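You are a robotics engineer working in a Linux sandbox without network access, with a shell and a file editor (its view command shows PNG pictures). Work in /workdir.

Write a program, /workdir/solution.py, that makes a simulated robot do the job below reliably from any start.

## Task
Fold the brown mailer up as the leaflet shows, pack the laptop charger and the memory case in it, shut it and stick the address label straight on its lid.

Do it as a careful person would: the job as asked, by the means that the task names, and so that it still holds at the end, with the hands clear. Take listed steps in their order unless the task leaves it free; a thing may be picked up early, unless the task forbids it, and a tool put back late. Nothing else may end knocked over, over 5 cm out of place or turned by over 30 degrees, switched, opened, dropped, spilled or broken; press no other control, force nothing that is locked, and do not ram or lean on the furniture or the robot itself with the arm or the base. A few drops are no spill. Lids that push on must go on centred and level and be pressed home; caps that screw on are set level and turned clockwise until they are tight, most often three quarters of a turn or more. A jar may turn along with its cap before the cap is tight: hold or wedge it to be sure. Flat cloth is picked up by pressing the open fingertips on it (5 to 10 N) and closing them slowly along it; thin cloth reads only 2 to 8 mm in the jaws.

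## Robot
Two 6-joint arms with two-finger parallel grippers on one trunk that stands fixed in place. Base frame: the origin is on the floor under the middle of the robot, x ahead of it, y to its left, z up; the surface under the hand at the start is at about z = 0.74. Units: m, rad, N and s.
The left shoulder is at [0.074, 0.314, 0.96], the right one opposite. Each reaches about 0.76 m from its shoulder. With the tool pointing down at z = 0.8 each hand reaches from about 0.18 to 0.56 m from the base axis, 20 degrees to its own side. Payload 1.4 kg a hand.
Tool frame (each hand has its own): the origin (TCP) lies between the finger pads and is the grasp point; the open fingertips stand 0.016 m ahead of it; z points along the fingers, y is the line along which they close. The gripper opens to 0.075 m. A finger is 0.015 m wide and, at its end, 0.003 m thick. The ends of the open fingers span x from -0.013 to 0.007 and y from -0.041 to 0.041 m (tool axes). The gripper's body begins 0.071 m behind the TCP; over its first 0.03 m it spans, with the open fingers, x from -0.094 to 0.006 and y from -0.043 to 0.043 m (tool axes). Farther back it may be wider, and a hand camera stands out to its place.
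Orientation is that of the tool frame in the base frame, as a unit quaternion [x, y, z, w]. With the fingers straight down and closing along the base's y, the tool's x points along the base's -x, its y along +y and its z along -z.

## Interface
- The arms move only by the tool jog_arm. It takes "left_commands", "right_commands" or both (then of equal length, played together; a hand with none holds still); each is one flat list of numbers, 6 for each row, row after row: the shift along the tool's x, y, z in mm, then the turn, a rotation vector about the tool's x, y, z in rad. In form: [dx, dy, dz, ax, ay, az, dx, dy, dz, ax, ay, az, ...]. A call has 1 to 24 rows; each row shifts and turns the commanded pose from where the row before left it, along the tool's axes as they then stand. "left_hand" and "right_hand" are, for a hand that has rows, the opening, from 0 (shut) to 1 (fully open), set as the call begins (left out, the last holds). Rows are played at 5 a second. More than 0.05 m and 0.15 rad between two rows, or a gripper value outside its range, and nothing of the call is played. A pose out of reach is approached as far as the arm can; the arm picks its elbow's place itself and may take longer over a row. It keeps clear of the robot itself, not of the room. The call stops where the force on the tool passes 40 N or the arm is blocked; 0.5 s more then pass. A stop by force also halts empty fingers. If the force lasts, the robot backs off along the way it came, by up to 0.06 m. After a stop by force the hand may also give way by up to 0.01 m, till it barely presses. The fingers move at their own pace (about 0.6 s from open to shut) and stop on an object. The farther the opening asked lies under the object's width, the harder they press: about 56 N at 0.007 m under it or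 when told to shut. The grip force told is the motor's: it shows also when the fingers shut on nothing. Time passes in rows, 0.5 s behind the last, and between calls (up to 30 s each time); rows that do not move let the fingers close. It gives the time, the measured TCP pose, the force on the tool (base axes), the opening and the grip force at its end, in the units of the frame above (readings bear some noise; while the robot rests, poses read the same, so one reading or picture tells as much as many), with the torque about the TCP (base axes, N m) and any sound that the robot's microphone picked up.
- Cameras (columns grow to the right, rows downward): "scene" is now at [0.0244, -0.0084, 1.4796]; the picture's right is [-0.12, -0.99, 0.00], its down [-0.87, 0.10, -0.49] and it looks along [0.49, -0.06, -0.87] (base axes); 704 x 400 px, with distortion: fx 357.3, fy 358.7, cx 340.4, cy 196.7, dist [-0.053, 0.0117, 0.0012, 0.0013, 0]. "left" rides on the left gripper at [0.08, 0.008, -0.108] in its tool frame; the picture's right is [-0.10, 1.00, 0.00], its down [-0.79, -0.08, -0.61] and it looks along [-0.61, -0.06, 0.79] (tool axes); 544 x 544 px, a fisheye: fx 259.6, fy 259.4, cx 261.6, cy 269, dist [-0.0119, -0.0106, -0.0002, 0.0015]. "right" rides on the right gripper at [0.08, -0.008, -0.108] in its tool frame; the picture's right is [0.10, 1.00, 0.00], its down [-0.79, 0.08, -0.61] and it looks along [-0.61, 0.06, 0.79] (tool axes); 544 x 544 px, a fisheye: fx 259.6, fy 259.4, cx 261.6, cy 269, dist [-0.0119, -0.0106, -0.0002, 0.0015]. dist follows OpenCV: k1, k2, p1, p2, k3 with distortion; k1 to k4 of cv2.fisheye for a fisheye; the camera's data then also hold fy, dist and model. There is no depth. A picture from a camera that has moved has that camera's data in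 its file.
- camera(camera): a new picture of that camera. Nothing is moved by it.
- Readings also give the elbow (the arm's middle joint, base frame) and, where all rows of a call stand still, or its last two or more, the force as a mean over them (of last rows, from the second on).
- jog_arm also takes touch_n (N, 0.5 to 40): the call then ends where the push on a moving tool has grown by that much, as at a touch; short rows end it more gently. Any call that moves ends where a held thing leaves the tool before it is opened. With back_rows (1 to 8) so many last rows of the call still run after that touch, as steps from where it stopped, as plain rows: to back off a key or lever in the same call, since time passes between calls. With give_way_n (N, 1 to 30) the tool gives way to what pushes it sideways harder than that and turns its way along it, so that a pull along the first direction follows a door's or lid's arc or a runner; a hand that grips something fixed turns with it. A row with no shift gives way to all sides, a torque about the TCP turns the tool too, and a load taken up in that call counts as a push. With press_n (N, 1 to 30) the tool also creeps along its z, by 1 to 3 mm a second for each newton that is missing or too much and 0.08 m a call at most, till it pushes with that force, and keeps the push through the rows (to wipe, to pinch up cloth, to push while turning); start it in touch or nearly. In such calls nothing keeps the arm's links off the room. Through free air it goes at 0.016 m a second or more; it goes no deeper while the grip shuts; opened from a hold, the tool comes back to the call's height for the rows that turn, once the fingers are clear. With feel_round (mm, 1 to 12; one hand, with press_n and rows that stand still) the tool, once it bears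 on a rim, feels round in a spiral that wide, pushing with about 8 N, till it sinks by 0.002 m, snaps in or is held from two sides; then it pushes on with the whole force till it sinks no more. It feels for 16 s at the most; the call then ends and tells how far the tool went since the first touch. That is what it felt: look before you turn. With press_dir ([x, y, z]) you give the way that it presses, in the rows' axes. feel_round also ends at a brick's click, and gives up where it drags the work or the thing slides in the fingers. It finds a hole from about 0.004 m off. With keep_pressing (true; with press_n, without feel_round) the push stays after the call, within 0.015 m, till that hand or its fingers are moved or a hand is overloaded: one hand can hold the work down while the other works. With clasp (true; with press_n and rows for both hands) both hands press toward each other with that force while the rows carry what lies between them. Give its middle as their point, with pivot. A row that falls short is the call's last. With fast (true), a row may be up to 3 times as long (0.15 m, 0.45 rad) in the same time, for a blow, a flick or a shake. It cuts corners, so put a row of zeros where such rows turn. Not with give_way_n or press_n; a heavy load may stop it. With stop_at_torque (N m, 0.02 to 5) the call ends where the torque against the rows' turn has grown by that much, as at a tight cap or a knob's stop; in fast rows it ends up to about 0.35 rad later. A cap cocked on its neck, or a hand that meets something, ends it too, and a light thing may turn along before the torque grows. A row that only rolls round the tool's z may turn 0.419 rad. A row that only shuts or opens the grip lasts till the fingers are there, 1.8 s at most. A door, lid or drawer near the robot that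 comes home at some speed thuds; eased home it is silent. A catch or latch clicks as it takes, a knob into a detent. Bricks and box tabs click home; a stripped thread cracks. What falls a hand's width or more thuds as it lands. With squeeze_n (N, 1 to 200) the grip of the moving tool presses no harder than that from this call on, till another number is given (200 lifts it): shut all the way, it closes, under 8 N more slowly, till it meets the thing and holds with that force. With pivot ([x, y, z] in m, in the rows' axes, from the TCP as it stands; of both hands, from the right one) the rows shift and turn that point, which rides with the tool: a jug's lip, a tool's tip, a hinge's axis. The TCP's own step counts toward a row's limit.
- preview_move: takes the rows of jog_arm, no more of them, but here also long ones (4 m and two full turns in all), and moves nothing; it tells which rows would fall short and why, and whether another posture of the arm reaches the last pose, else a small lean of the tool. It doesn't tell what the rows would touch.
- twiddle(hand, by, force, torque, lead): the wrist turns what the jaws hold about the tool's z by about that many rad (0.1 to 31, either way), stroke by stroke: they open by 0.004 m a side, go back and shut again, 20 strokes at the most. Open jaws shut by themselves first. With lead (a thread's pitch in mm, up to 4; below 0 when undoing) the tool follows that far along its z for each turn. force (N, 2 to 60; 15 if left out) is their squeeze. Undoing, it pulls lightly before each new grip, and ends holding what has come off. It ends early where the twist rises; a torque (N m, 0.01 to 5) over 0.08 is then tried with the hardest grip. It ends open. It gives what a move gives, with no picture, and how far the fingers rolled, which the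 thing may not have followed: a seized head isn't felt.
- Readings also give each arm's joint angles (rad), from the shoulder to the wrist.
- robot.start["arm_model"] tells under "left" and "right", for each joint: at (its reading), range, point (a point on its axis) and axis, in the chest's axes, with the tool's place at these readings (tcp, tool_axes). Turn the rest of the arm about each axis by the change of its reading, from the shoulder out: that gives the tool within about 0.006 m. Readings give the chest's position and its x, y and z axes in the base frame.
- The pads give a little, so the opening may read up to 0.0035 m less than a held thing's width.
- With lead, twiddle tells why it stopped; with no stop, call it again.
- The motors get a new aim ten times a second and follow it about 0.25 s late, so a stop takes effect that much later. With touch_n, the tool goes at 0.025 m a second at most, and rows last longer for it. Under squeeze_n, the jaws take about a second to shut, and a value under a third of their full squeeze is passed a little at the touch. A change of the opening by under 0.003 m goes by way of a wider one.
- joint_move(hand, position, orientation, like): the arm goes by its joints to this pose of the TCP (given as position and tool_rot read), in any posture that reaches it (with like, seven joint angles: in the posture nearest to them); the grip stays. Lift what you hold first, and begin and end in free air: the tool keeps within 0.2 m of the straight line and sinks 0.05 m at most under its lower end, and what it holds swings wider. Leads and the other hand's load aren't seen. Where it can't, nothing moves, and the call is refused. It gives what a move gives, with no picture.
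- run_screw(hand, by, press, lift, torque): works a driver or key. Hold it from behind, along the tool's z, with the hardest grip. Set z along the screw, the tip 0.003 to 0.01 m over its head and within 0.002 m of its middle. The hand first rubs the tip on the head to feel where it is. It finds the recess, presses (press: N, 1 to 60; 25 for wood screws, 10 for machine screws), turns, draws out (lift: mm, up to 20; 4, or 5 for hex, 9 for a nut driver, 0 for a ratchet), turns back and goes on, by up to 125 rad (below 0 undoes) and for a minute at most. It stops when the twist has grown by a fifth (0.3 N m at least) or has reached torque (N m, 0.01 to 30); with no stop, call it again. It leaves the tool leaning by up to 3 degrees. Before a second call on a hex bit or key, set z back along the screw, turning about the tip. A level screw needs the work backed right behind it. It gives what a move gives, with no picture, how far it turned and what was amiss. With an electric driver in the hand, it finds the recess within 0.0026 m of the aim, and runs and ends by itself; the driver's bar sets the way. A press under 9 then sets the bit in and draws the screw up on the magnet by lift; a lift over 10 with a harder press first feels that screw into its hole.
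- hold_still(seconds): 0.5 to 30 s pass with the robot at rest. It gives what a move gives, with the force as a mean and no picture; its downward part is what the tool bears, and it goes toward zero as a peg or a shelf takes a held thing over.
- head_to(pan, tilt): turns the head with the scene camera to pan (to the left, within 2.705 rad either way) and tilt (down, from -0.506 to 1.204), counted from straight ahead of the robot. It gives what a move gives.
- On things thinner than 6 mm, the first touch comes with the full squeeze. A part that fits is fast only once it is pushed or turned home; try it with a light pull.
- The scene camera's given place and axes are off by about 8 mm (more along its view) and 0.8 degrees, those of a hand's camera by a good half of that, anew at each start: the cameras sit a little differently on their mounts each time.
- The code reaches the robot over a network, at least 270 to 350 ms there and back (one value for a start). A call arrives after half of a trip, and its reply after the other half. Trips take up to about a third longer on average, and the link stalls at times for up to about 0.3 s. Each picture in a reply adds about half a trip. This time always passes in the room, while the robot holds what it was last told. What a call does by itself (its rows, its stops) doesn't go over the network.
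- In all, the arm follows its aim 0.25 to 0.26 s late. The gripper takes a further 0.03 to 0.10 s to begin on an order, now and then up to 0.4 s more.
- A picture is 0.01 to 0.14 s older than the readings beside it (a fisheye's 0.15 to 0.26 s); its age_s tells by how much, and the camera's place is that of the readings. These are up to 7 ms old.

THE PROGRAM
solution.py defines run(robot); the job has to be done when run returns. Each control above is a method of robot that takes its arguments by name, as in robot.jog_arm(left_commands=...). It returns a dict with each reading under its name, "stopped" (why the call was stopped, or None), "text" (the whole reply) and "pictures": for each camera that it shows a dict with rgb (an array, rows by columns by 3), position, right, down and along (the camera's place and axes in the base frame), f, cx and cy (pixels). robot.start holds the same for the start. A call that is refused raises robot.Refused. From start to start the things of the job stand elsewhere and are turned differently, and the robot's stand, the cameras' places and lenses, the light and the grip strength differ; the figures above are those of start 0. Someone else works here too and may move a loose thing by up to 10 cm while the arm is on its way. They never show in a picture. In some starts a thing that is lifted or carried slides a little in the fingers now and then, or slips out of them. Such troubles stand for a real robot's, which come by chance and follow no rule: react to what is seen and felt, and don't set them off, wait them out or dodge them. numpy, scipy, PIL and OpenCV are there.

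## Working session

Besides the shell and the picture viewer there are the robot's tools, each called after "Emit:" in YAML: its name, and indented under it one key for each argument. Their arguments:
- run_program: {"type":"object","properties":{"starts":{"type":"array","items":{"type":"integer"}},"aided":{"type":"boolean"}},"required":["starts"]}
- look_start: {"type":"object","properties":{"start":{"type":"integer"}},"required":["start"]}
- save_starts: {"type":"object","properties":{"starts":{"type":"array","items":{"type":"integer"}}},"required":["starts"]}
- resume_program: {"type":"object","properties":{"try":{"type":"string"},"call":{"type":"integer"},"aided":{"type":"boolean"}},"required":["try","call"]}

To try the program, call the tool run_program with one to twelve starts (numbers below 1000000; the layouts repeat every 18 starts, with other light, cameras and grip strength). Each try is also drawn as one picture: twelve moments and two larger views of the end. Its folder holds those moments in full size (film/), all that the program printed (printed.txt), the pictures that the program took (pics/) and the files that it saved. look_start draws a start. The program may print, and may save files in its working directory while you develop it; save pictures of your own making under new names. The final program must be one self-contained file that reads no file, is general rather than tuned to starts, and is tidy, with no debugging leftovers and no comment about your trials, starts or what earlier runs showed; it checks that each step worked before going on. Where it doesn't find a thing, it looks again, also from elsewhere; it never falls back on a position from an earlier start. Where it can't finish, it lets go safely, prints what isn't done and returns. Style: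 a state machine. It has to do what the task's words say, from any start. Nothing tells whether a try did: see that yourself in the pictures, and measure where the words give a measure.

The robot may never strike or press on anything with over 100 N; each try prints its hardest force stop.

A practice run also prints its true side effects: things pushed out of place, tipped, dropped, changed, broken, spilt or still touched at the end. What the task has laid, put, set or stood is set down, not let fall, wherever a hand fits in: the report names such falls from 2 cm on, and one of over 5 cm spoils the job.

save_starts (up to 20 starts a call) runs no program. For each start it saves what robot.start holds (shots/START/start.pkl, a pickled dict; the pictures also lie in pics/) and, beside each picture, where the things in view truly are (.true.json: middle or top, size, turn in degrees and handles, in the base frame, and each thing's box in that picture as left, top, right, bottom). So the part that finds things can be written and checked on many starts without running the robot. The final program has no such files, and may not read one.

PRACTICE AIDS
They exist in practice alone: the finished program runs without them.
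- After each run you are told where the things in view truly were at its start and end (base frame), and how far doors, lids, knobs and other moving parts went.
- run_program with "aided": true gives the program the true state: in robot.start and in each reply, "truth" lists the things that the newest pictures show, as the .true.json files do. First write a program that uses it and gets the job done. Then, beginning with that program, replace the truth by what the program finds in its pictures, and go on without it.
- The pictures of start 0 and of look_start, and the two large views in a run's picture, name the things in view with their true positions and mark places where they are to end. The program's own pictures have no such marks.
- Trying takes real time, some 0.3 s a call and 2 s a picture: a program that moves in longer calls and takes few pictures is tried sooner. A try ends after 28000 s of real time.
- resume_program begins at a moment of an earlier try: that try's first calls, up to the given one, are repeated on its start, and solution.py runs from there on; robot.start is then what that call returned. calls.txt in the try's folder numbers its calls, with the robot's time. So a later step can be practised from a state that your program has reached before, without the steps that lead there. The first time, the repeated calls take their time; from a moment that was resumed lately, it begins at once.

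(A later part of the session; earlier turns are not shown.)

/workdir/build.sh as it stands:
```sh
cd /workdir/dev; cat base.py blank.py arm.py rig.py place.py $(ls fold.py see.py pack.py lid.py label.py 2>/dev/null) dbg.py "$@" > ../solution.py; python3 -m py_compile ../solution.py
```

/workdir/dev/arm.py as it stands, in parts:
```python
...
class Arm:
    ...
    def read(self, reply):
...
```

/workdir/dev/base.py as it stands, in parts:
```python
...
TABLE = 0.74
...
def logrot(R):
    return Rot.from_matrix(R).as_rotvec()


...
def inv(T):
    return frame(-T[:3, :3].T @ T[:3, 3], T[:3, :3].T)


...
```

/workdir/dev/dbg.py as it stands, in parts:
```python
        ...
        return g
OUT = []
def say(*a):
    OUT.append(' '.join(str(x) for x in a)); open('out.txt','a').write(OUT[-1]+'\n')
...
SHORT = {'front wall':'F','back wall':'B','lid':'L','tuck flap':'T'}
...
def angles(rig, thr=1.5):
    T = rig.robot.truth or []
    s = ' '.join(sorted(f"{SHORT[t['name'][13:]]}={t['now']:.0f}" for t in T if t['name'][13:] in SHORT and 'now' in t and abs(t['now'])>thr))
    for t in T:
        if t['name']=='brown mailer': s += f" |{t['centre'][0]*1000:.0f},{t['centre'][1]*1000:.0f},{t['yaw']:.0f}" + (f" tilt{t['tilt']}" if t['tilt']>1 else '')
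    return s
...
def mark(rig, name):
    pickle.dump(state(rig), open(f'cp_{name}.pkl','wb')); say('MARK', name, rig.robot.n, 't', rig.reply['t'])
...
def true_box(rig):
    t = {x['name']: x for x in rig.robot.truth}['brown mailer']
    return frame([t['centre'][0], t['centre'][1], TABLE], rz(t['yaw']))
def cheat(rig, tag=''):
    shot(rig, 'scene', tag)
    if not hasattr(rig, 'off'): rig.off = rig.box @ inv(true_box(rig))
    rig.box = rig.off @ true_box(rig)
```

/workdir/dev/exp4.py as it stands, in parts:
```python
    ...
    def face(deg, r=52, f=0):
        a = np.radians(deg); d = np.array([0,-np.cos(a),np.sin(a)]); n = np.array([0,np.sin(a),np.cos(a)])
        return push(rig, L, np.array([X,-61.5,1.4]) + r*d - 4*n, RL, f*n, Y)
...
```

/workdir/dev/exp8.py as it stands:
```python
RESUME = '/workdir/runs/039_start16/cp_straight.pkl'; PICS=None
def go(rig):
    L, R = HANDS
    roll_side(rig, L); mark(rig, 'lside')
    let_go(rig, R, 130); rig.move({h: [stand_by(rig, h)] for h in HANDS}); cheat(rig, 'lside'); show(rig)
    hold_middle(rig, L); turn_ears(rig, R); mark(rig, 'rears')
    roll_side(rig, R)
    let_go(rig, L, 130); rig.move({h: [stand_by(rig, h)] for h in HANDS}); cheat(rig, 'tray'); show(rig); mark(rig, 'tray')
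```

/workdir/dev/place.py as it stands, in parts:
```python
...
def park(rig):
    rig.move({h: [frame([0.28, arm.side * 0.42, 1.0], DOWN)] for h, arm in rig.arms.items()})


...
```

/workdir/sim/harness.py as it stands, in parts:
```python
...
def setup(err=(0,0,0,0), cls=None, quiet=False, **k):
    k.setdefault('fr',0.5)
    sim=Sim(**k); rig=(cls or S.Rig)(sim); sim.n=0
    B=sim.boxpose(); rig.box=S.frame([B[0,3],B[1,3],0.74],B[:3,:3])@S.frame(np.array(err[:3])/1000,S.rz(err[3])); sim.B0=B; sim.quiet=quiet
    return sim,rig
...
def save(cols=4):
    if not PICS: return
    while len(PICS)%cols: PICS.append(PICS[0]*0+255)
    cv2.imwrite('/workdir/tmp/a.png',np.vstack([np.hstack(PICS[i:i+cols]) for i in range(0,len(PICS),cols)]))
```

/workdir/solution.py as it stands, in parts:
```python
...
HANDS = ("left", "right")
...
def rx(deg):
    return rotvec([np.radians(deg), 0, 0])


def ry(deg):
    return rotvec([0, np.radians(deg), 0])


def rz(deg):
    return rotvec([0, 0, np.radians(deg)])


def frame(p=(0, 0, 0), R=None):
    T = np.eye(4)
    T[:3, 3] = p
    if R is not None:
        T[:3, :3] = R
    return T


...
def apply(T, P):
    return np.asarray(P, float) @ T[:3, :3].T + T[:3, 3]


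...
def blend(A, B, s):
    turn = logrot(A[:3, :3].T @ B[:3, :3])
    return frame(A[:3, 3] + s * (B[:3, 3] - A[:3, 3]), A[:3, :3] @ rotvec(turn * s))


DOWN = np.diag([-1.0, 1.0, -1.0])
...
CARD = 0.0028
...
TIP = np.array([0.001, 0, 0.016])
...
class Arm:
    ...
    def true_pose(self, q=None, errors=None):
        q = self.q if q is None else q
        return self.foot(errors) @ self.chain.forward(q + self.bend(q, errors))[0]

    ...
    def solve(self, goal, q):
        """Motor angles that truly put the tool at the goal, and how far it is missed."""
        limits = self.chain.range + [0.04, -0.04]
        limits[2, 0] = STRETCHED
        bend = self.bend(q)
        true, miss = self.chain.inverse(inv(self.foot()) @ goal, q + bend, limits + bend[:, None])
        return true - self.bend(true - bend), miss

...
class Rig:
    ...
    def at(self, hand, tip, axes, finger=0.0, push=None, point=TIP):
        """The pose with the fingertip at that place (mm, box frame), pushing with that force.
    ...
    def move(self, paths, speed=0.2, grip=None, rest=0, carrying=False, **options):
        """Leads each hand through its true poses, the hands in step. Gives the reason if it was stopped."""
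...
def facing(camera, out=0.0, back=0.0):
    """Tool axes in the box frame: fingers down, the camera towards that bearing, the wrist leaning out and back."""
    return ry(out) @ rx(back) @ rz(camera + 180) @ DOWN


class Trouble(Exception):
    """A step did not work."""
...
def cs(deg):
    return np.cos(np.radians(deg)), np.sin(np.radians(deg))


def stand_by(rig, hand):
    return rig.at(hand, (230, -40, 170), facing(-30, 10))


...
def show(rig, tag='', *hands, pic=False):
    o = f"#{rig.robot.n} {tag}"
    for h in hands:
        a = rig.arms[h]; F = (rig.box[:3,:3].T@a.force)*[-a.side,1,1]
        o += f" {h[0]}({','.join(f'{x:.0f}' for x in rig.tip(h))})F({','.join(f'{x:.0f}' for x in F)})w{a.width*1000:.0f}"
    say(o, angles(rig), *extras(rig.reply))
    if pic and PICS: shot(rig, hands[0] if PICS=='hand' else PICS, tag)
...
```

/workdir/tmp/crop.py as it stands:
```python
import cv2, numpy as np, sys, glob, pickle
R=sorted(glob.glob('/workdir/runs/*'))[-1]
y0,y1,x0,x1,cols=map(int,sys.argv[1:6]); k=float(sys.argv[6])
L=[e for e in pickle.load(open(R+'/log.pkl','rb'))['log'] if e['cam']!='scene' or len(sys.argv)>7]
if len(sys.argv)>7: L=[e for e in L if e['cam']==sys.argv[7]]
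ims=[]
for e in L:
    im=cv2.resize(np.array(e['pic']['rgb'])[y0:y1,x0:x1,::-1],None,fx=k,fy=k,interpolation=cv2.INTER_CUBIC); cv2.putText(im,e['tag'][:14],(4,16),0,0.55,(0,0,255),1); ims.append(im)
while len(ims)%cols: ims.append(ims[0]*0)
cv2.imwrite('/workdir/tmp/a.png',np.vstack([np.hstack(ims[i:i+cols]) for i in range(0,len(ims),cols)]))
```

```bash
cd /workdir && cat > dev/pack.py <<'EOF'


# ---------------------------------------------------------------- packing
SIZE = {"laptop charger": (105, 44, 22), "memory case": (82, 42, 16)}
BERTH = {"laptop charger": (-20, 20), "memory case": (30, -26)}


def reachable(arm, pose):
    q, start = arm.aimed, arm.goal
    for s in (0.25, 0.5, 0.75, 1):
        q, miss = arm.solve(blend(start, pose, s), q)
    return miss < 0.001 and q[2] > 0.85 and np.abs(q - arm.chain.range.mean(1)).__sub__(np.ptp(arm.chain.range, axis=1) / 2).max() < -0.08


def lifted(pose, mm):
    return frame([0, 0, mm / 1000]) @ pose


def choose_grasp(arm, item):
    """The most upright grasp across the item that the arm reaches, in the item's frame, and whether it is upright."""
    for _, pitch, roll, turn in sorted((abs(p) / 12 + abs(r) / 4, p, r, t) for t in (0, 180)
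                                       for p in (0, -10, 10, -20, 20, -30, 30) for r in (0, -6, 6, -12, 12, -18, 18)):
        height = 0.005 + 0.026 * np.sin(np.radians(abs(roll)))
        grasp = frame([0, 0, height], rz(turn) @ ry(pitch) @ rx(roll) @ DOWN) @ frame(-TIP)
        if reachable(arm, item @ grasp) and reachable(arm, lifted(item @ grasp, 60)):
            return grasp, roll == 0 and abs(pitch) <= 10
    raise Trouble("an item lies out of reach")


def carry(rig, hand, item, grasp, goal, width):
    """Takes the item from its pose to the goal. Tells whether it stayed in the fingers all the way."""
    arm, take, put = rig.arms[hand], item @ grasp, goal @ grasp
    rig.move({hand: [lifted(take, 90), lifted(take, 35)]}, grip={hand: 0.075})
    rig.move({hand: [lifted(take, z) for z in (15, 6, 0)]}, speed=0.08)
    rig.move({hand: [take]}, grip={hand: 0}, rest=3)
    show(rig, 'gripped', hand)
    if abs(arm.width - width) < 0.008:
        rig.move({hand: [lifted(take, z) for z in (10, 30, 95)]}, speed=0.12, carrying=True)
    if abs(arm.width - width) < 0.008:
        rig.move({hand: [lifted(put, 95)]}, speed=0.15, carrying=True)
    if abs(arm.width - width) < 0.008:
        show(rig, 'over', hand, pic=True)
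        rig.move({hand: [lifted(put, z) for z in (20, 10, 4, 0, -2)]}, speed=0.08, carrying=True)
        show(rig, 'down', hand)
    held, here = abs(arm.width - width) < 0.008, arm.true_pose()
    rig.move({hand: [here]}, grip={hand: width + 0.006}, rest=1)
    rig.move({hand: [lifted(here, z) for z in (10, 30, 110)]}, speed=0.12)
    return held


def pack(rig, name):
    hand, arm = "left", rig.arms["left"]
    for _ in range(6):
        item = find_item(rig, name)
        grasp, upright = choose_grasp(arm, item)
        if upright:
            goal = rig.box @ frame([*np.array(BERTH[name]) / 1000, CARD], rz(180 * (grasp[0, 0] < 0)))
        else:
            goal = frame(apply(rig.box, [-0.19, 0.02, 0]), item[:3, :3])
        held = carry(rig, hand, item, grasp, goal, SIZE[name][1] / 1000)
        rig.move({hand: [stand_by(rig, hand)]})
        if held and upright:
            return
EOF
cat > dev/lid.py <<'EOF'


# ---------------------------------------------------------------- the lid
def on_lid(rise, s, x, depth=0.0):
    """The place s along the lid when it stands at that angle over the box, and so far off its inner face."""
    c, n = cs(rise)
    return np.array([x, 68 - s * c - depth * n, 64 + s * n - depth * c])


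def on_wing(rise, angle, s, r, off=0.0):
    c, n = cs(angle)
    return on_lid(rise, s, 87.3 + r * c + off * n, r * n - off * c)


def on_flap(rise, angle, x, r, off=0.0):
    c, n = cs(angle)
    return on_lid(rise, 119.7 + r * c + off * n, x, r * n - off * c)


def hold_wall(rig, hand):
    axes = facing(-90, 0, 28)
    rig.move({hand: [rig.at(hand, (95, -30, z), axes) for z in (110, 75, 36)]}, grip={hand: 0.04}, speed=0.15)
    rig.move({hand: [rig.at(hand, (95, -30, 36), axes)]}, grip={hand: 0.006}, rest=2)
    show(rig, 'wall held', hand)


def release_wall(rig, hand):
    rig.move({hand: [rig.arms[hand].true_pose()]}, grip={hand: 0.04}, rest=1)
    rig.move({hand: [rig.at(hand, (95, -35, 110), facing(-90, 0, 28)), stand_by(rig, hand)]})


def bend_wing(rig, hand, start=0):
    def pose(angle, r=24, s=72):
        return rig.at(hand, on_wing(96, angle, s, r), rx(-6) @ rz(-angle) @ facing(0, 45))

    rig.move({hand: [pose(start, 105, 140), pose(start, 60, 108), pose(start)]}, grip={hand: 0.075})
    rig.move({hand: [pose(start)]}, grip={hand: 0}, rest=3)
    show(rig, 'wing held', hand, pic=True)
    rig.move({hand: [pose(a) for a in np.linspace(start, 108, 10)]}, speed=0.1)
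    show(rig, 'wing bent', hand, pic=True)
    rig.move({hand: [pose(a) for a in (95, 80, 65, 52)]}, speed=0.1)
    rig.move({hand: [pose(52)]}, grip={hand: 0.04}, rest=1)
    rig.move({hand: [pose(52, 60, 108), pose(45, 95, 130), stand_by(rig, hand)]})
    show(rig, 'wing done', hand)


def bend_flap(rig, hand):
    def pose(rise, angle, r=24):
        return rig.at(hand, on_flap(rise, angle, 35 + 0.6 * (r - 24), r), rx(90 - rise + angle) @ facing(0, 35))

    rig.move({hand: [rig.at(hand, (150, -20, 260), facing(0, 35)), pose(96, 0, 85), pose(96, 0)]}, grip={hand: 0.075})
    rig.move({hand: [pose(96, 0)]}, grip={hand: 0}, rest=3)
    show(rig, 'flap held', hand, pic=True)
    rig.move({hand: [pose(96 + a / 8, a) for a in np.linspace(0, 112, 10)]}, speed=0.1)
    show(rig, 'flap bent', hand, pic=True)
    rig.move({hand: [pose(105, a) for a in (100, 85, 70, 56)]}, speed=0.1)
    rig.move({hand: [pose(105, 56)]}, grip={hand: 0.04}, rest=1)
    rig.move({hand: [pose(105, 56, 85), stand_by(rig, hand)]})
    show(rig, 'flap done', hand)


def lower_lid(rig):
    """A fingertip on each wing turns it in, and both draw the lid down until the wings are between the walls."""
    def poses(rise, angle, force=0.0, off=4):
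        c, n = cs(angle)
        push = force * (on_wing(rise, angle, 0, 0, -1) - on_wing(rise, angle, 0, 0))
        return {h: rig.at(h, on_wing(rise, angle, 92, 30, off), facing(-90, 55, 12), push=push) for h in HANDS}

    def go(steps, **options):
        rig.move({h: [step[h] for step in steps] for h in HANDS}, **options)

    go([poses(100, 70, off=90), poses(100, 55, off=30)], grip=dict.fromkeys(HANDS, 0))
    show(rig, 'beside', *HANDS, pic=True)
    go([poses(100, 55), poses(97, 75, 1.5), poses(92, 96, 3.5)], speed=0.06)
    show(rig, 'wings in', *HANDS, pic=True)
    for rise in (80, 68, 56, 44, 32):
        go([poses(rise + 6, 96, 3.5), poses(rise, 96, 3.5)], speed=0.06)
        show(rig, f'rise {rise}', *HANDS)
    go([poses(32, 90), poses(36, 90, off=40)], speed=0.1)
    rig.move({h: [stand_by(rig, h)] for h in HANDS})
    show(rig, 'lowered', *HANDS)
EOF
./build.sh exp8.py; cat > sim/t6.py <<'EOF'
from harness import *
from solution import *
VIEW[:]=[dict(az=-60,el=25,span=0.6,at=(0,0,130),size=(360,300))]
A=dict(B=84,F=84,L=-10,lw=20,lfe=90,lbe=90,rfe=90,rbe=90,**{a+b:90 for a in 'lr' for b in 'oti'})
sim,rig=setup(box=(0.36,float(sys.argv[1]),-90),angles=A,items=[(-20,20,0),(30,-26,0)])
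L,R=HANDS
try:
    rig.move({h:[stand_by(rig,h)] for h in HANDS})
    hold_wall(rig,R); bend_wing(rig,L,20); release_wall(rig,R)
    hold_wall(rig,L); bend_wing(rig,R); bend_flap(rig,R); release_wall(rig,L)
    lower_lid(rig)
finally: save(4)
EOF
cd sim; time python3 t6.py 0.0
```

```text
  8 wall held r(95,-30,37)F(-0,0,2)w9 F=86 B=86 L=-11 lfe=90 lbe=90 lo=90 lt=90 li=90 lw=20 rfe=90 rbe=90 ro=90 rt=90 ri=90 BOX(-1,14,0,0,-0,0) R:f2~F:20 R:f1~ri:6 R:pad~ri:14 R:pad~ro:31 
 13 wing held l(112,71,136)F(1,1,1)w3 B=91 L=-6 R:f2~F:9 R:pad~ri:21 R:pad~ro:16 L:f1~lw:0 L:pad~lw:11 
 17 wing bent l(81,54,137)F(4,-1,-1)w3 lw=108 BOX(-1,13,0,0,0,1) L:pad~lw:19 R:f2~F:6 R:pad~ri:15 R:pad~ro:25 
 25 wing done l(229,-40,170)F(1,-3,-1)w40 B=86 L=-11 lw=55 L:pad~lw:18 R:f2~F:4 R:pad~ri:21 R:pad~ro:25 L:f1~lw:1 
 35 wall held l(96,-28,37)F(1,0,1)w9  BOX(-1,15,0,0,-0,0) R:f2~F:3 R:pad~ri:14 R:pad~ro:22 L:f2~F:8 L:pad~lo:25 L:f1~li:1 L:f2~li:1 L:pad~li:21 
 39 wing held r(112,78,135)F(0,1,1)w3 B=91 L=-6 BOX(1,12,0,0,-0,-0) L:pad~lo:20 L:pad~li:24 L:f1~li:4 L:f2~li:2 R:pad~rw:7 
 46 wing bent r(81,54,138)F(4,-1,-1)w3 rw=108 L:pad~lo:25 L:f1~li:2 L:f2~li:1 L:pad~li:24 R:pad~rw:17 L:f~li:1 
 54 wing done r(229,-40,170)F(1,-3,-1)w40 B=86 L=-11 rw=55 L:pad~lo:22 L:pad~li:24 R:pad~rw:13 L:f1~li:4 L:f2~li:3 L:f~li:1 
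 59 flap held r(35,84,208)F(-1,3,1)w3 B=91 L=-5 L:pad~lo:23 L:pad~li:24 L:f1~li:1 L:f2~li:0 R:pad~T:12 
MISS right 9 6 [ 43.4  32.3 148.7 -85.7  98.8 -89.7]
 66 flap bent r(32,85,183)F(2,-2,3)w3 B=86 L=-8 T=98 BOX(-1,17,0,0,-0,1) GAP 9 L:j5R:body L:pad~lo:21 L:pad~li:24 R:pad~T:17 L:f1~li:3 L:f2~li:1 L:f2~F:5 
 73 flap done r(229,-40,170)F(-0,-3,-1)w40 T=50 BOX(1,12,0,0,-0,-0) L:pad~lo:22 L:f2~F:6 L:pad~li:24 R:pad~T:14 L:f1~li:2 L:f2~li:1 
 82 beside l(130,77,156)F(2,3,0)w0 r(130,77,156)F(2,3,0)w-0  BOX(-5,22,0,-0,-0,5) L:pad~lo:14 L:f2~F:2 L:pad~li:14 
 84 wings in l(84,40,159)F(2,3,-0)w-0 r(81,38,162)F(1,3,0)w-0 B=90 L=-6 lw=73 BOX(23,16,0,0,-0,10) L:f~lw:1 R:f~rw:1 
 85 rise 80 l(83,22,154)F(2,3,0)w-0 r(81,20,155)F(1,3,0)w-0 L=2 lw=68 L:f~lw:1 
 87 rise 68 l(83,6,144)F(2,3,0)w-0 r(82,4,144)F(1,3,-0)w-0 L=12 lw=66 L:f~lw:1 
 88 rise 56 l(83,-9,130)F(2,1,2)w-0 r(82,-10,130)F(2,1,2)w-0 L=7 lw=70 L:f~lw:1 
 89 rise 44 l(82,-21,113)F(2,1,2)w0 r(82,-21,113)F(2,1,2)w-0 B=86 L=-1 lw=55 BOX(23,16,-0,-0,-0,11) L:f~lw:1 
 90 rise 32 l(82,-28,94)F(2,1,2)w0 r(82,-28,94)F(2,1,2)w-0  BOX(22,18,0,-0,-0,12)  
 95 lowered l(229,-40,169)F(1,0,-2)w-0 r(229,-40,169)F(1,0,-2)w0  BOX(18,22,0,-0,-0,14)  
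real	1m5.108s
user	1m3.838s
sys	0m0.226s
```

View /workdir/tmp/a.png

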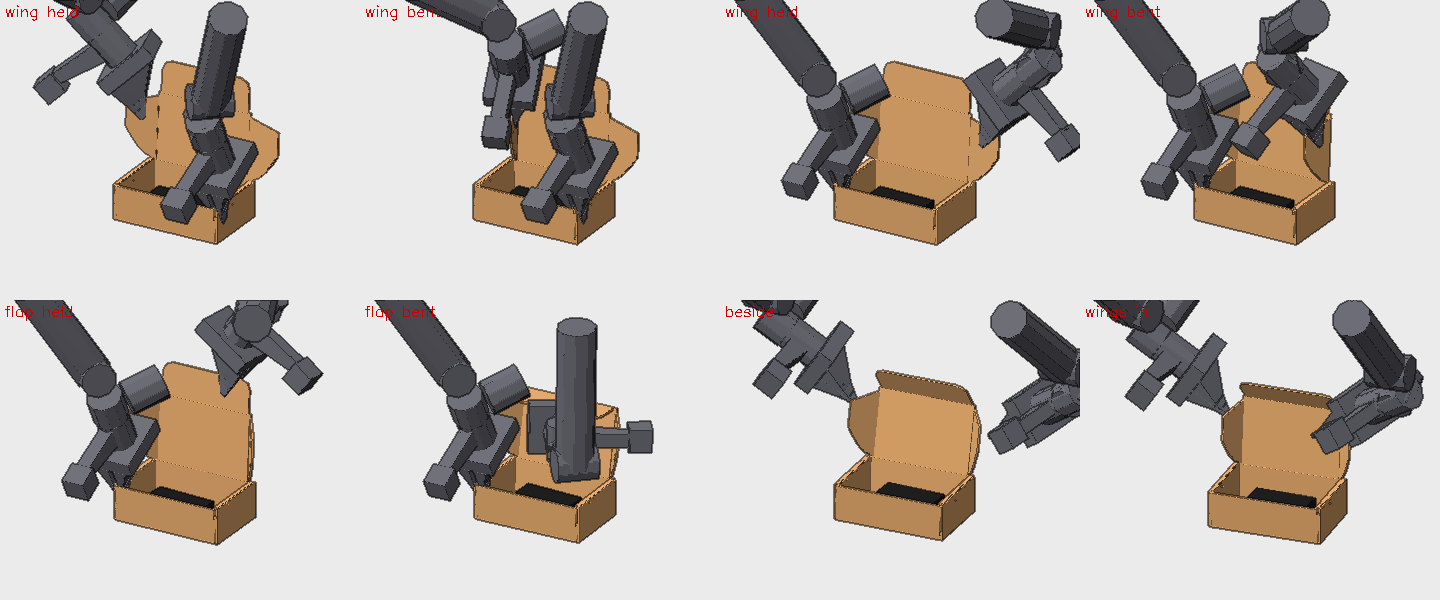

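```bash
cd /workdir && python3 - <<'EOF'
s=open('dev/lid.py').read()
s=s.replace("(95, -30, z), axes) for z in (110, 75, 36)]","(95, -8, z), axes) for z in (110, 75, 42)]").replace("(95, -30, 36)","(95, -8, 42)").replace("(95, -35, 110)","(95, -15, 110)")
s=s.replace("35 + 0.6 * (r - 24), r), rx(90 - rise + angle) @ facing(0, 35))","50 + 0.8 * (r - 28), r), rx(90 - rise + angle) @ facing(0, 48))").replace("def pose(rise, angle, r=24):","def pose(rise, angle, r=28):")
s=s.replace("(150, -20, 260), facing(0, 35))","(170, 0, 260), facing(0, 40))")
open('dev/lid.py','w').write(s)
s=open('dev/pack.py').read()
s=s.replace("np.abs(q - arm.chain.range.mean(1)).__sub__(np.ptp(arm.chain.range, axis=1) / 2).max() < -0.08","np.abs(q[:, None] - arm.chain.range).min() > 0.08")
open('dev/pack.py','w').write(s)
EOF
cat >> dev/dbg.py <<'EOF'
def truth_of(rig, name):
    t = {x['name']: x for x in rig.robot.truth}[name]
    return rig.off @ frame([t['centre'][0], t['centre'][1], TABLE], rz(t['yaw']))
def items(rig):
    return ' '.join(f"{t['name'][:3]}{apply(inv(true_box(rig)), t['centre'])*1000}y{t['yaw']-np.degrees(logrot(true_box(rig)[:3,:3])[2]):.0f}t{t['tilt']}" for t in rig.robot.truth if t['name'] in SIZE)
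EOF
cat > dev/exp8.py <<'EOF'
RESUME = '/workdir/runs/044_start16/cp_tray.pkl'; PICS='hand'
def find_item(rig, name):
    park(rig); cheat(rig, name)
    return truth_of(rig, name)
def go(rig):
    L, R = HANDS
    for name in SIZE: pack(rig, name); cheat(rig, 'packed'); say(items(rig))
    rig.move({h: [stand_by(rig, h)] for h in HANDS}); mark(rig, 'packed')
    hold_wall(rig,R); bend_wing(rig,L,20); release_wall(rig,R); cheat(rig, 'lw'); show(rig)
    hold_wall(rig,L); bend_wing(rig,R); bend_flap(rig,R); release_wall(rig,L); cheat(rig, 'bent'); show(rig); mark(rig, 'bent')
    lower_lid(rig); cheat(rig, 'lowered'); show(rig); mark(rig, 'lowered')
EOF
python3 - <<'EOF'
s=open('/workdir/dev/dbg.py').read()
s=s.replace("and abs(t['now'])>thr))","and abs(t['now'])>thr and SHORT[t['name'][13:]] not in HIDE))").replace("OUT = []","OUT = []; HIDE = ()")
open('/workdir/dev/dbg.py','w').write(s)
EOF
echo "HIDE = [a+b for a in 'lr' for b in ('fe','be','o','t','i')]" >> dev/exp8.py; ./build.sh exp8.py
```

```text
(no output)
```

Emit:
resume_program:
  try: "044_start16"
  call: 221
  aided: true

```text
start 16: the program ran to its end; ended at 639 s after 84 calls; force stops 0; side effects: none; picture: runs/045_start16/film.png
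truly, at the start (base frame, m): brown mailer middle [0.334, -0.023, 0.741], turned -93.0 degrees; laptop charger middle [0.292, 0.352, 0.751], turned -82.0 degrees; brown mailer inside top [0.338, -0.023, 0.743], turned -93.0 degrees; memory case middle [0.493, 0.331, 0.748], turned -21.0 degrees; address label middle [0.476, -0.287, 0.815], turned -76.0 degrees; new keyboard middle [0.41, -0.565, 0.751], turned 0.0 degrees; retaining cap middle [0.431, -0.696, 0.767], turned -90.0 degrees; brown mailer left inner wall middle [0.345, 0.176, 0.741], turned to 0.0 degrees (shut 90.0, open 0.0); brown mailer left front ear middle [0.249, 0.104, 0.741], turned to -0.0 degrees (shut 90.0, open 0.0); brown mailer left wall top middle [0.343, 0.142, 0.741], turned to 0.0 degrees (shut 90.0, open 0.0); brown mailer left outer wall middle [0.341, 0.107, 0.741], turned to 0.0 degrees (shut 90.0, open 0.0); label feeder middle [0.501, -0.281, 0.777], turned -76.0 degrees; steel bracket middle [0.475, -0.707, 0.765], turned -90.0 degrees; retaining cap middle [0.519, -0.696, 0.767], turned -90.0 degrees; brown mailer right inner wall middle [0.323, -0.222, 0.741], turned to 0.0 degrees (shut 90.0, open 0.0); brown mailer left back ear middle [0.432, 0.094, 0.741], turned to 0.0 degrees (shut 90.0, open 0.0)
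truly, at the end (base frame, m): brown mailer middle [0.358, -0.01, 0.741], turned -106.0 degrees; laptop charger middle [0.376, 0.007, 0.754], turned 75.0 degrees; brown mailer inside top [0.362, -0.011, 0.743], turned -106.0 degrees; memory case middle [0.324, -0.014, 0.751], turned 76.0 degrees; address label middle [0.476, -0.287, 0.815], turned -76.0 degrees; brown mailer left lid wing middle [0.441, 0.07, 0.867], turned to 55.8 degrees (shut 90.0, open 0.0); brown mailer right lid wing middle [0.386, -0.123, 0.867], turned to 55.5 degrees (shut 90.0, open 0.0); brown mailer left wall top middle [0.385, 0.081, 0.805], turned to 80.0 degrees (shut 90.0, open 0.0); brown mailer right wall top middle [0.332, -0.102, 0.805], turned to 80.2 degrees (shut 90.0, open 0.0); brown mailer left outer wall middle [0.385, 0.084, 0.773], turned to 89.6 degrees (shut 90.0, open 0.0); brown mailer left front ear middle [0.349, 0.091, 0.774], turned to 89.5 degrees (shut 90.0, open 0.0); brown mailer right front ear middle [0.297, -0.092, 0.774], turned to 89.5 degrees (shut 90.0, open 0.0); brown mailer right outer wall middle [0.332, -0.105, 0.773], turned to 89.6 degrees (shut 90.0, open 0.0); brown mailer left inner wall middle [0.384, 0.078, 0.775], turned to 99.3 degrees (shut 90.0, open 0.0); brown mailer right inner wall middle [0.333, -0.098, 0.775], turned to 99.0 degrees (shut 90.0, open 0.0); brown mailer right back ear middle [0.368, -0.112, 0.774], turned to 89.5 degrees (shut 90.0, open 0.0)
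truly, parts that move: brown mailer left inner wall turns from 90 (shut) to 0 (open) degrees: 0 at the start, 0 to 122.7 on the way, 99.3 at the end; brown mailer left front ear turns from 90 (shut) to 0 (open) degrees: -0 at the start, -0 to 105.7 on the way, 89.5 at the end; brown mailer left wall top turns from 90 (shut) to 0 (open) degrees: 0 at the start, -0.4 to 84.7 on the way, 80 at the end; brown mailer left outer wall turns from 90 (shut) to 0 (open) degrees: 0 at the start, 0 to 92.5 on the way, 89.6 at the end; brown mailer right inner wall turns from 90 (shut) to 0 (open) degrees: 0 at the start, 0 to 105.8 on the way, 99 at the end; brown mailer left back ear turns from 90 (shut) to 0 (open) degrees: 0 at the start, 0 to 101.7 on the way, 90 at the end; brown mailer front wall turns from 90 (shut) to 0 (open) degrees: 81.8 at the start, 80.8 to 84.2 on the way, 84.1 at the end; brown mailer back wall turns from 90 (shut) to 0 (open) degrees: 79.9 at the start, 78.4 to 84.2 on the way, 84.1 at the end
```

```bash
cd /workdir && cat $(ls -d runs/* | tail -1)/out.txt | cut -c1-170; python3 tmp/crop.py 60 400 150 560 4 0.85 scene
```

```text
#226 gripped l(332,-122,9)F(0,0,0)w44 lw=20 |368,11,-97
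#229 over l(23,12,93)F(2,-2,-2)w44 B=84 F=84 L=-10 lw=20 |368,11,-97
#231 down l(18,17,14)F(2,-3,5)w44 B=84 F=84 L=-14 |369,10,-97
lap[-19.8  11.4  14. ]y180t0 mem[-332.7   75.4    8. ]y77t0
#240 gripped l(334,70,6)F(0,-1,-1)w0 lw=15 |372,12,-98
#248 gripped l(256,87,5)F(-0,1,1)w41 B=84 F=84 L=-10 lw=15 |372,12,-98
MISS left 0 5 [ 41.4  35.5  86.1  62.1  89.  115.7]
#250 over l(-31,-30,97)F(4,-6,-1)w41 B=84 F=84 L=-10 |369,-9,-107
MISS left 0 5 [ 41.5  42.6  92.8  48.4  88.9 115.7]
MISS left 1 5 [ 41.5  43.7  93.3  46.7  88.9 115.7]
MISS left 2 5 [ 41.5  44.5  93.5  45.7  88.9 115.7]
MISS left 3 5 [ 41.5  45.   93.7  45.1  88.9 115.7]
MISS left 4 5 [ 41.5  45.2  93.7  44.7  88.9 115.7]
#252 down l(-33,-26,30)F(0,-0,14)w41 B=84 F=84 |369,-9,-107
lap[-22.5  12.   14. ]y181t0 mem[ 13.1 -32.6  11. ]y181t0
MARK packed 257 t 535.8
#259 wall held r(95,-7,40)F(0,-1,1)w9 B=84 F=84 L=-10 lw=20 |369,-10,-107
#261 wing held l(112,65,131)F(1,1,0)w2 F=84 lw=20 |369,-10,-107
#263 wing bent l(78,48,133)F(2,-4,1)w2 F=84 T=-4 lw=108 |370,-11,-107
#267 wing done l(230,-42,171)F(0,-6,-2)w40 B=84 F=84 L=-5 lw=51 |369,-11,-107
#270  lw=51 |369,-11,-107
#272 wall held l(96,-12,36)F(1,1,1)w9 B=84 F=84 L=-6 lw=48 |369,-11,-107
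#274 wing held r(111,74,136)F(2,-0,-0)w2 F=84 lw=43 |369,-11,-107
#277 wing bent r(80,53,139)F(3,-1,1)w2 F=84 lw=43 rw=107 |369,-11,-107
#281 wing done r(232,-40,171)F(1,-0,1)w40 B=84 F=84 L=-5 lw=43 rw=52 |369,-11,-107
#283 flap held r(48,85,209)F(-0,1,1)w2 B=84 F=84 L=-2 T=2 lw=43 rw=52 |369,-11,-107
MISS right 9 7 [ 39.5  27.8 156.2 -85.7  99.3 -84.6]
#286 flap bent r(44,77,180)F(3,-2,2)w2 B=84 F=84 L=-9 T=100 lw=43 rw=52 |372,-12,-106
#290 flap done r(232,-39,168)F(2,-3,-2)w40 B=84 F=84 L=-6 lw=43 rw=52 |371,-12,-106
#293  lw=43 rw=52 |371,-12,-106
MARK bent 293 t 619.6
#294 beside l(127,73,147)F(1,4,-1)w0 r(129,75,156)F(1,1,-4)w0 L=-6 T=52 lw=43 rw=52 |371,-12,-106
#296 wings in l(84,39,154)F(4,5,0)w0 r(86,41,158)F(1,2,-2)w0 T=52 lw=99 rw=96 |363,-11,-105
#298 rise 80 l(83,22,148)F(3,4,0)w0 r(86,25,153)F(-1,4,-0)w0 L=3 T=52 lw=98 rw=98 |359,-11,-106
#299 rise 68 l(82,4,138)F(3,6,-0)w0 r(84,7,143)F(1,1,2)w0 L=4 T=52 lw=97 rw=97 |359,-10,-106
#300 rise 56 l(80,-14,124)F(2,1,1)w0 r(83,-11,128)F(-0,1,3)w0 lw=61 rw=56 |358,-10,-106
#301 rise 44 l(81,-24,108)F(1,0,1)w0 r(83,-21,111)F(0,1,4)w0 lw=56 rw=56 |358,-10,-106
#302 rise 32 l(81,-32,89)F(-0,-3,2)w0 r(85,-29,92)F(0,1,0)w0 lw=56 rw=56 |358,-10,-106
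#304 lowered l(228,-40,171)F(-0,3,0)w0 r(231,-40,171)F(2,-3,-2)w0 lw=56 rw=56 |358,-10,-106
#305  lw=56 rw=56 |358,-10,-106
MARK lowered 305 t 638.7
```

View /workdir/tmp/a.png

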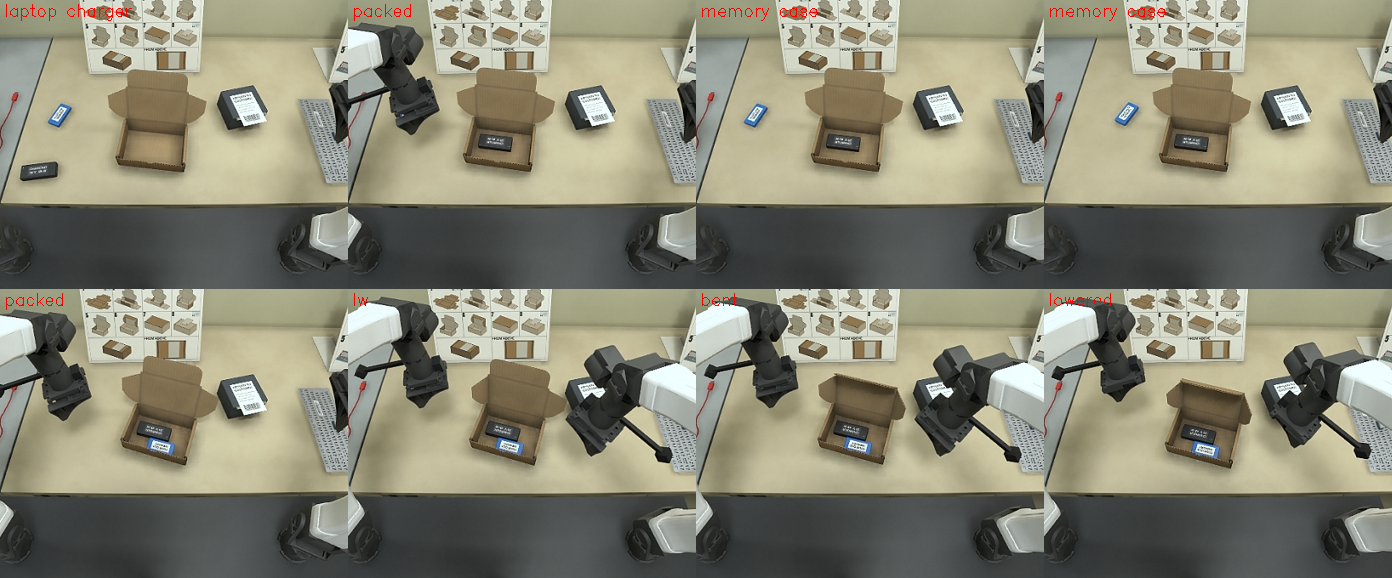

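```bash
cd /workdir && python3 - <<'EOF'
import cv2, numpy as np, pickle
L=[e for e in pickle.load(open('runs/045_start16/log.pkl','rb'))['log'] if e['cam']!='scene']
ims=[]
for e in L:
    im=cv2.resize(np.array(e['pic']['rgb'])[:,:,::-1],None,fx=0.55,fy=0.55,interpolation=cv2.INTER_AREA); cv2.putText(im,e['tag'][:14],(4,16),0,0.55,(0,0,255),1); ims.append(im)
while len(ims)%5: ims.append(ims[0]*0)
cv2.imwrite('tmp/b.png',np.vstack([np.hstack(ims[i:i+5]) for i in range(0,len(ims),5)]))
EOF
```

```text
(no output)
```

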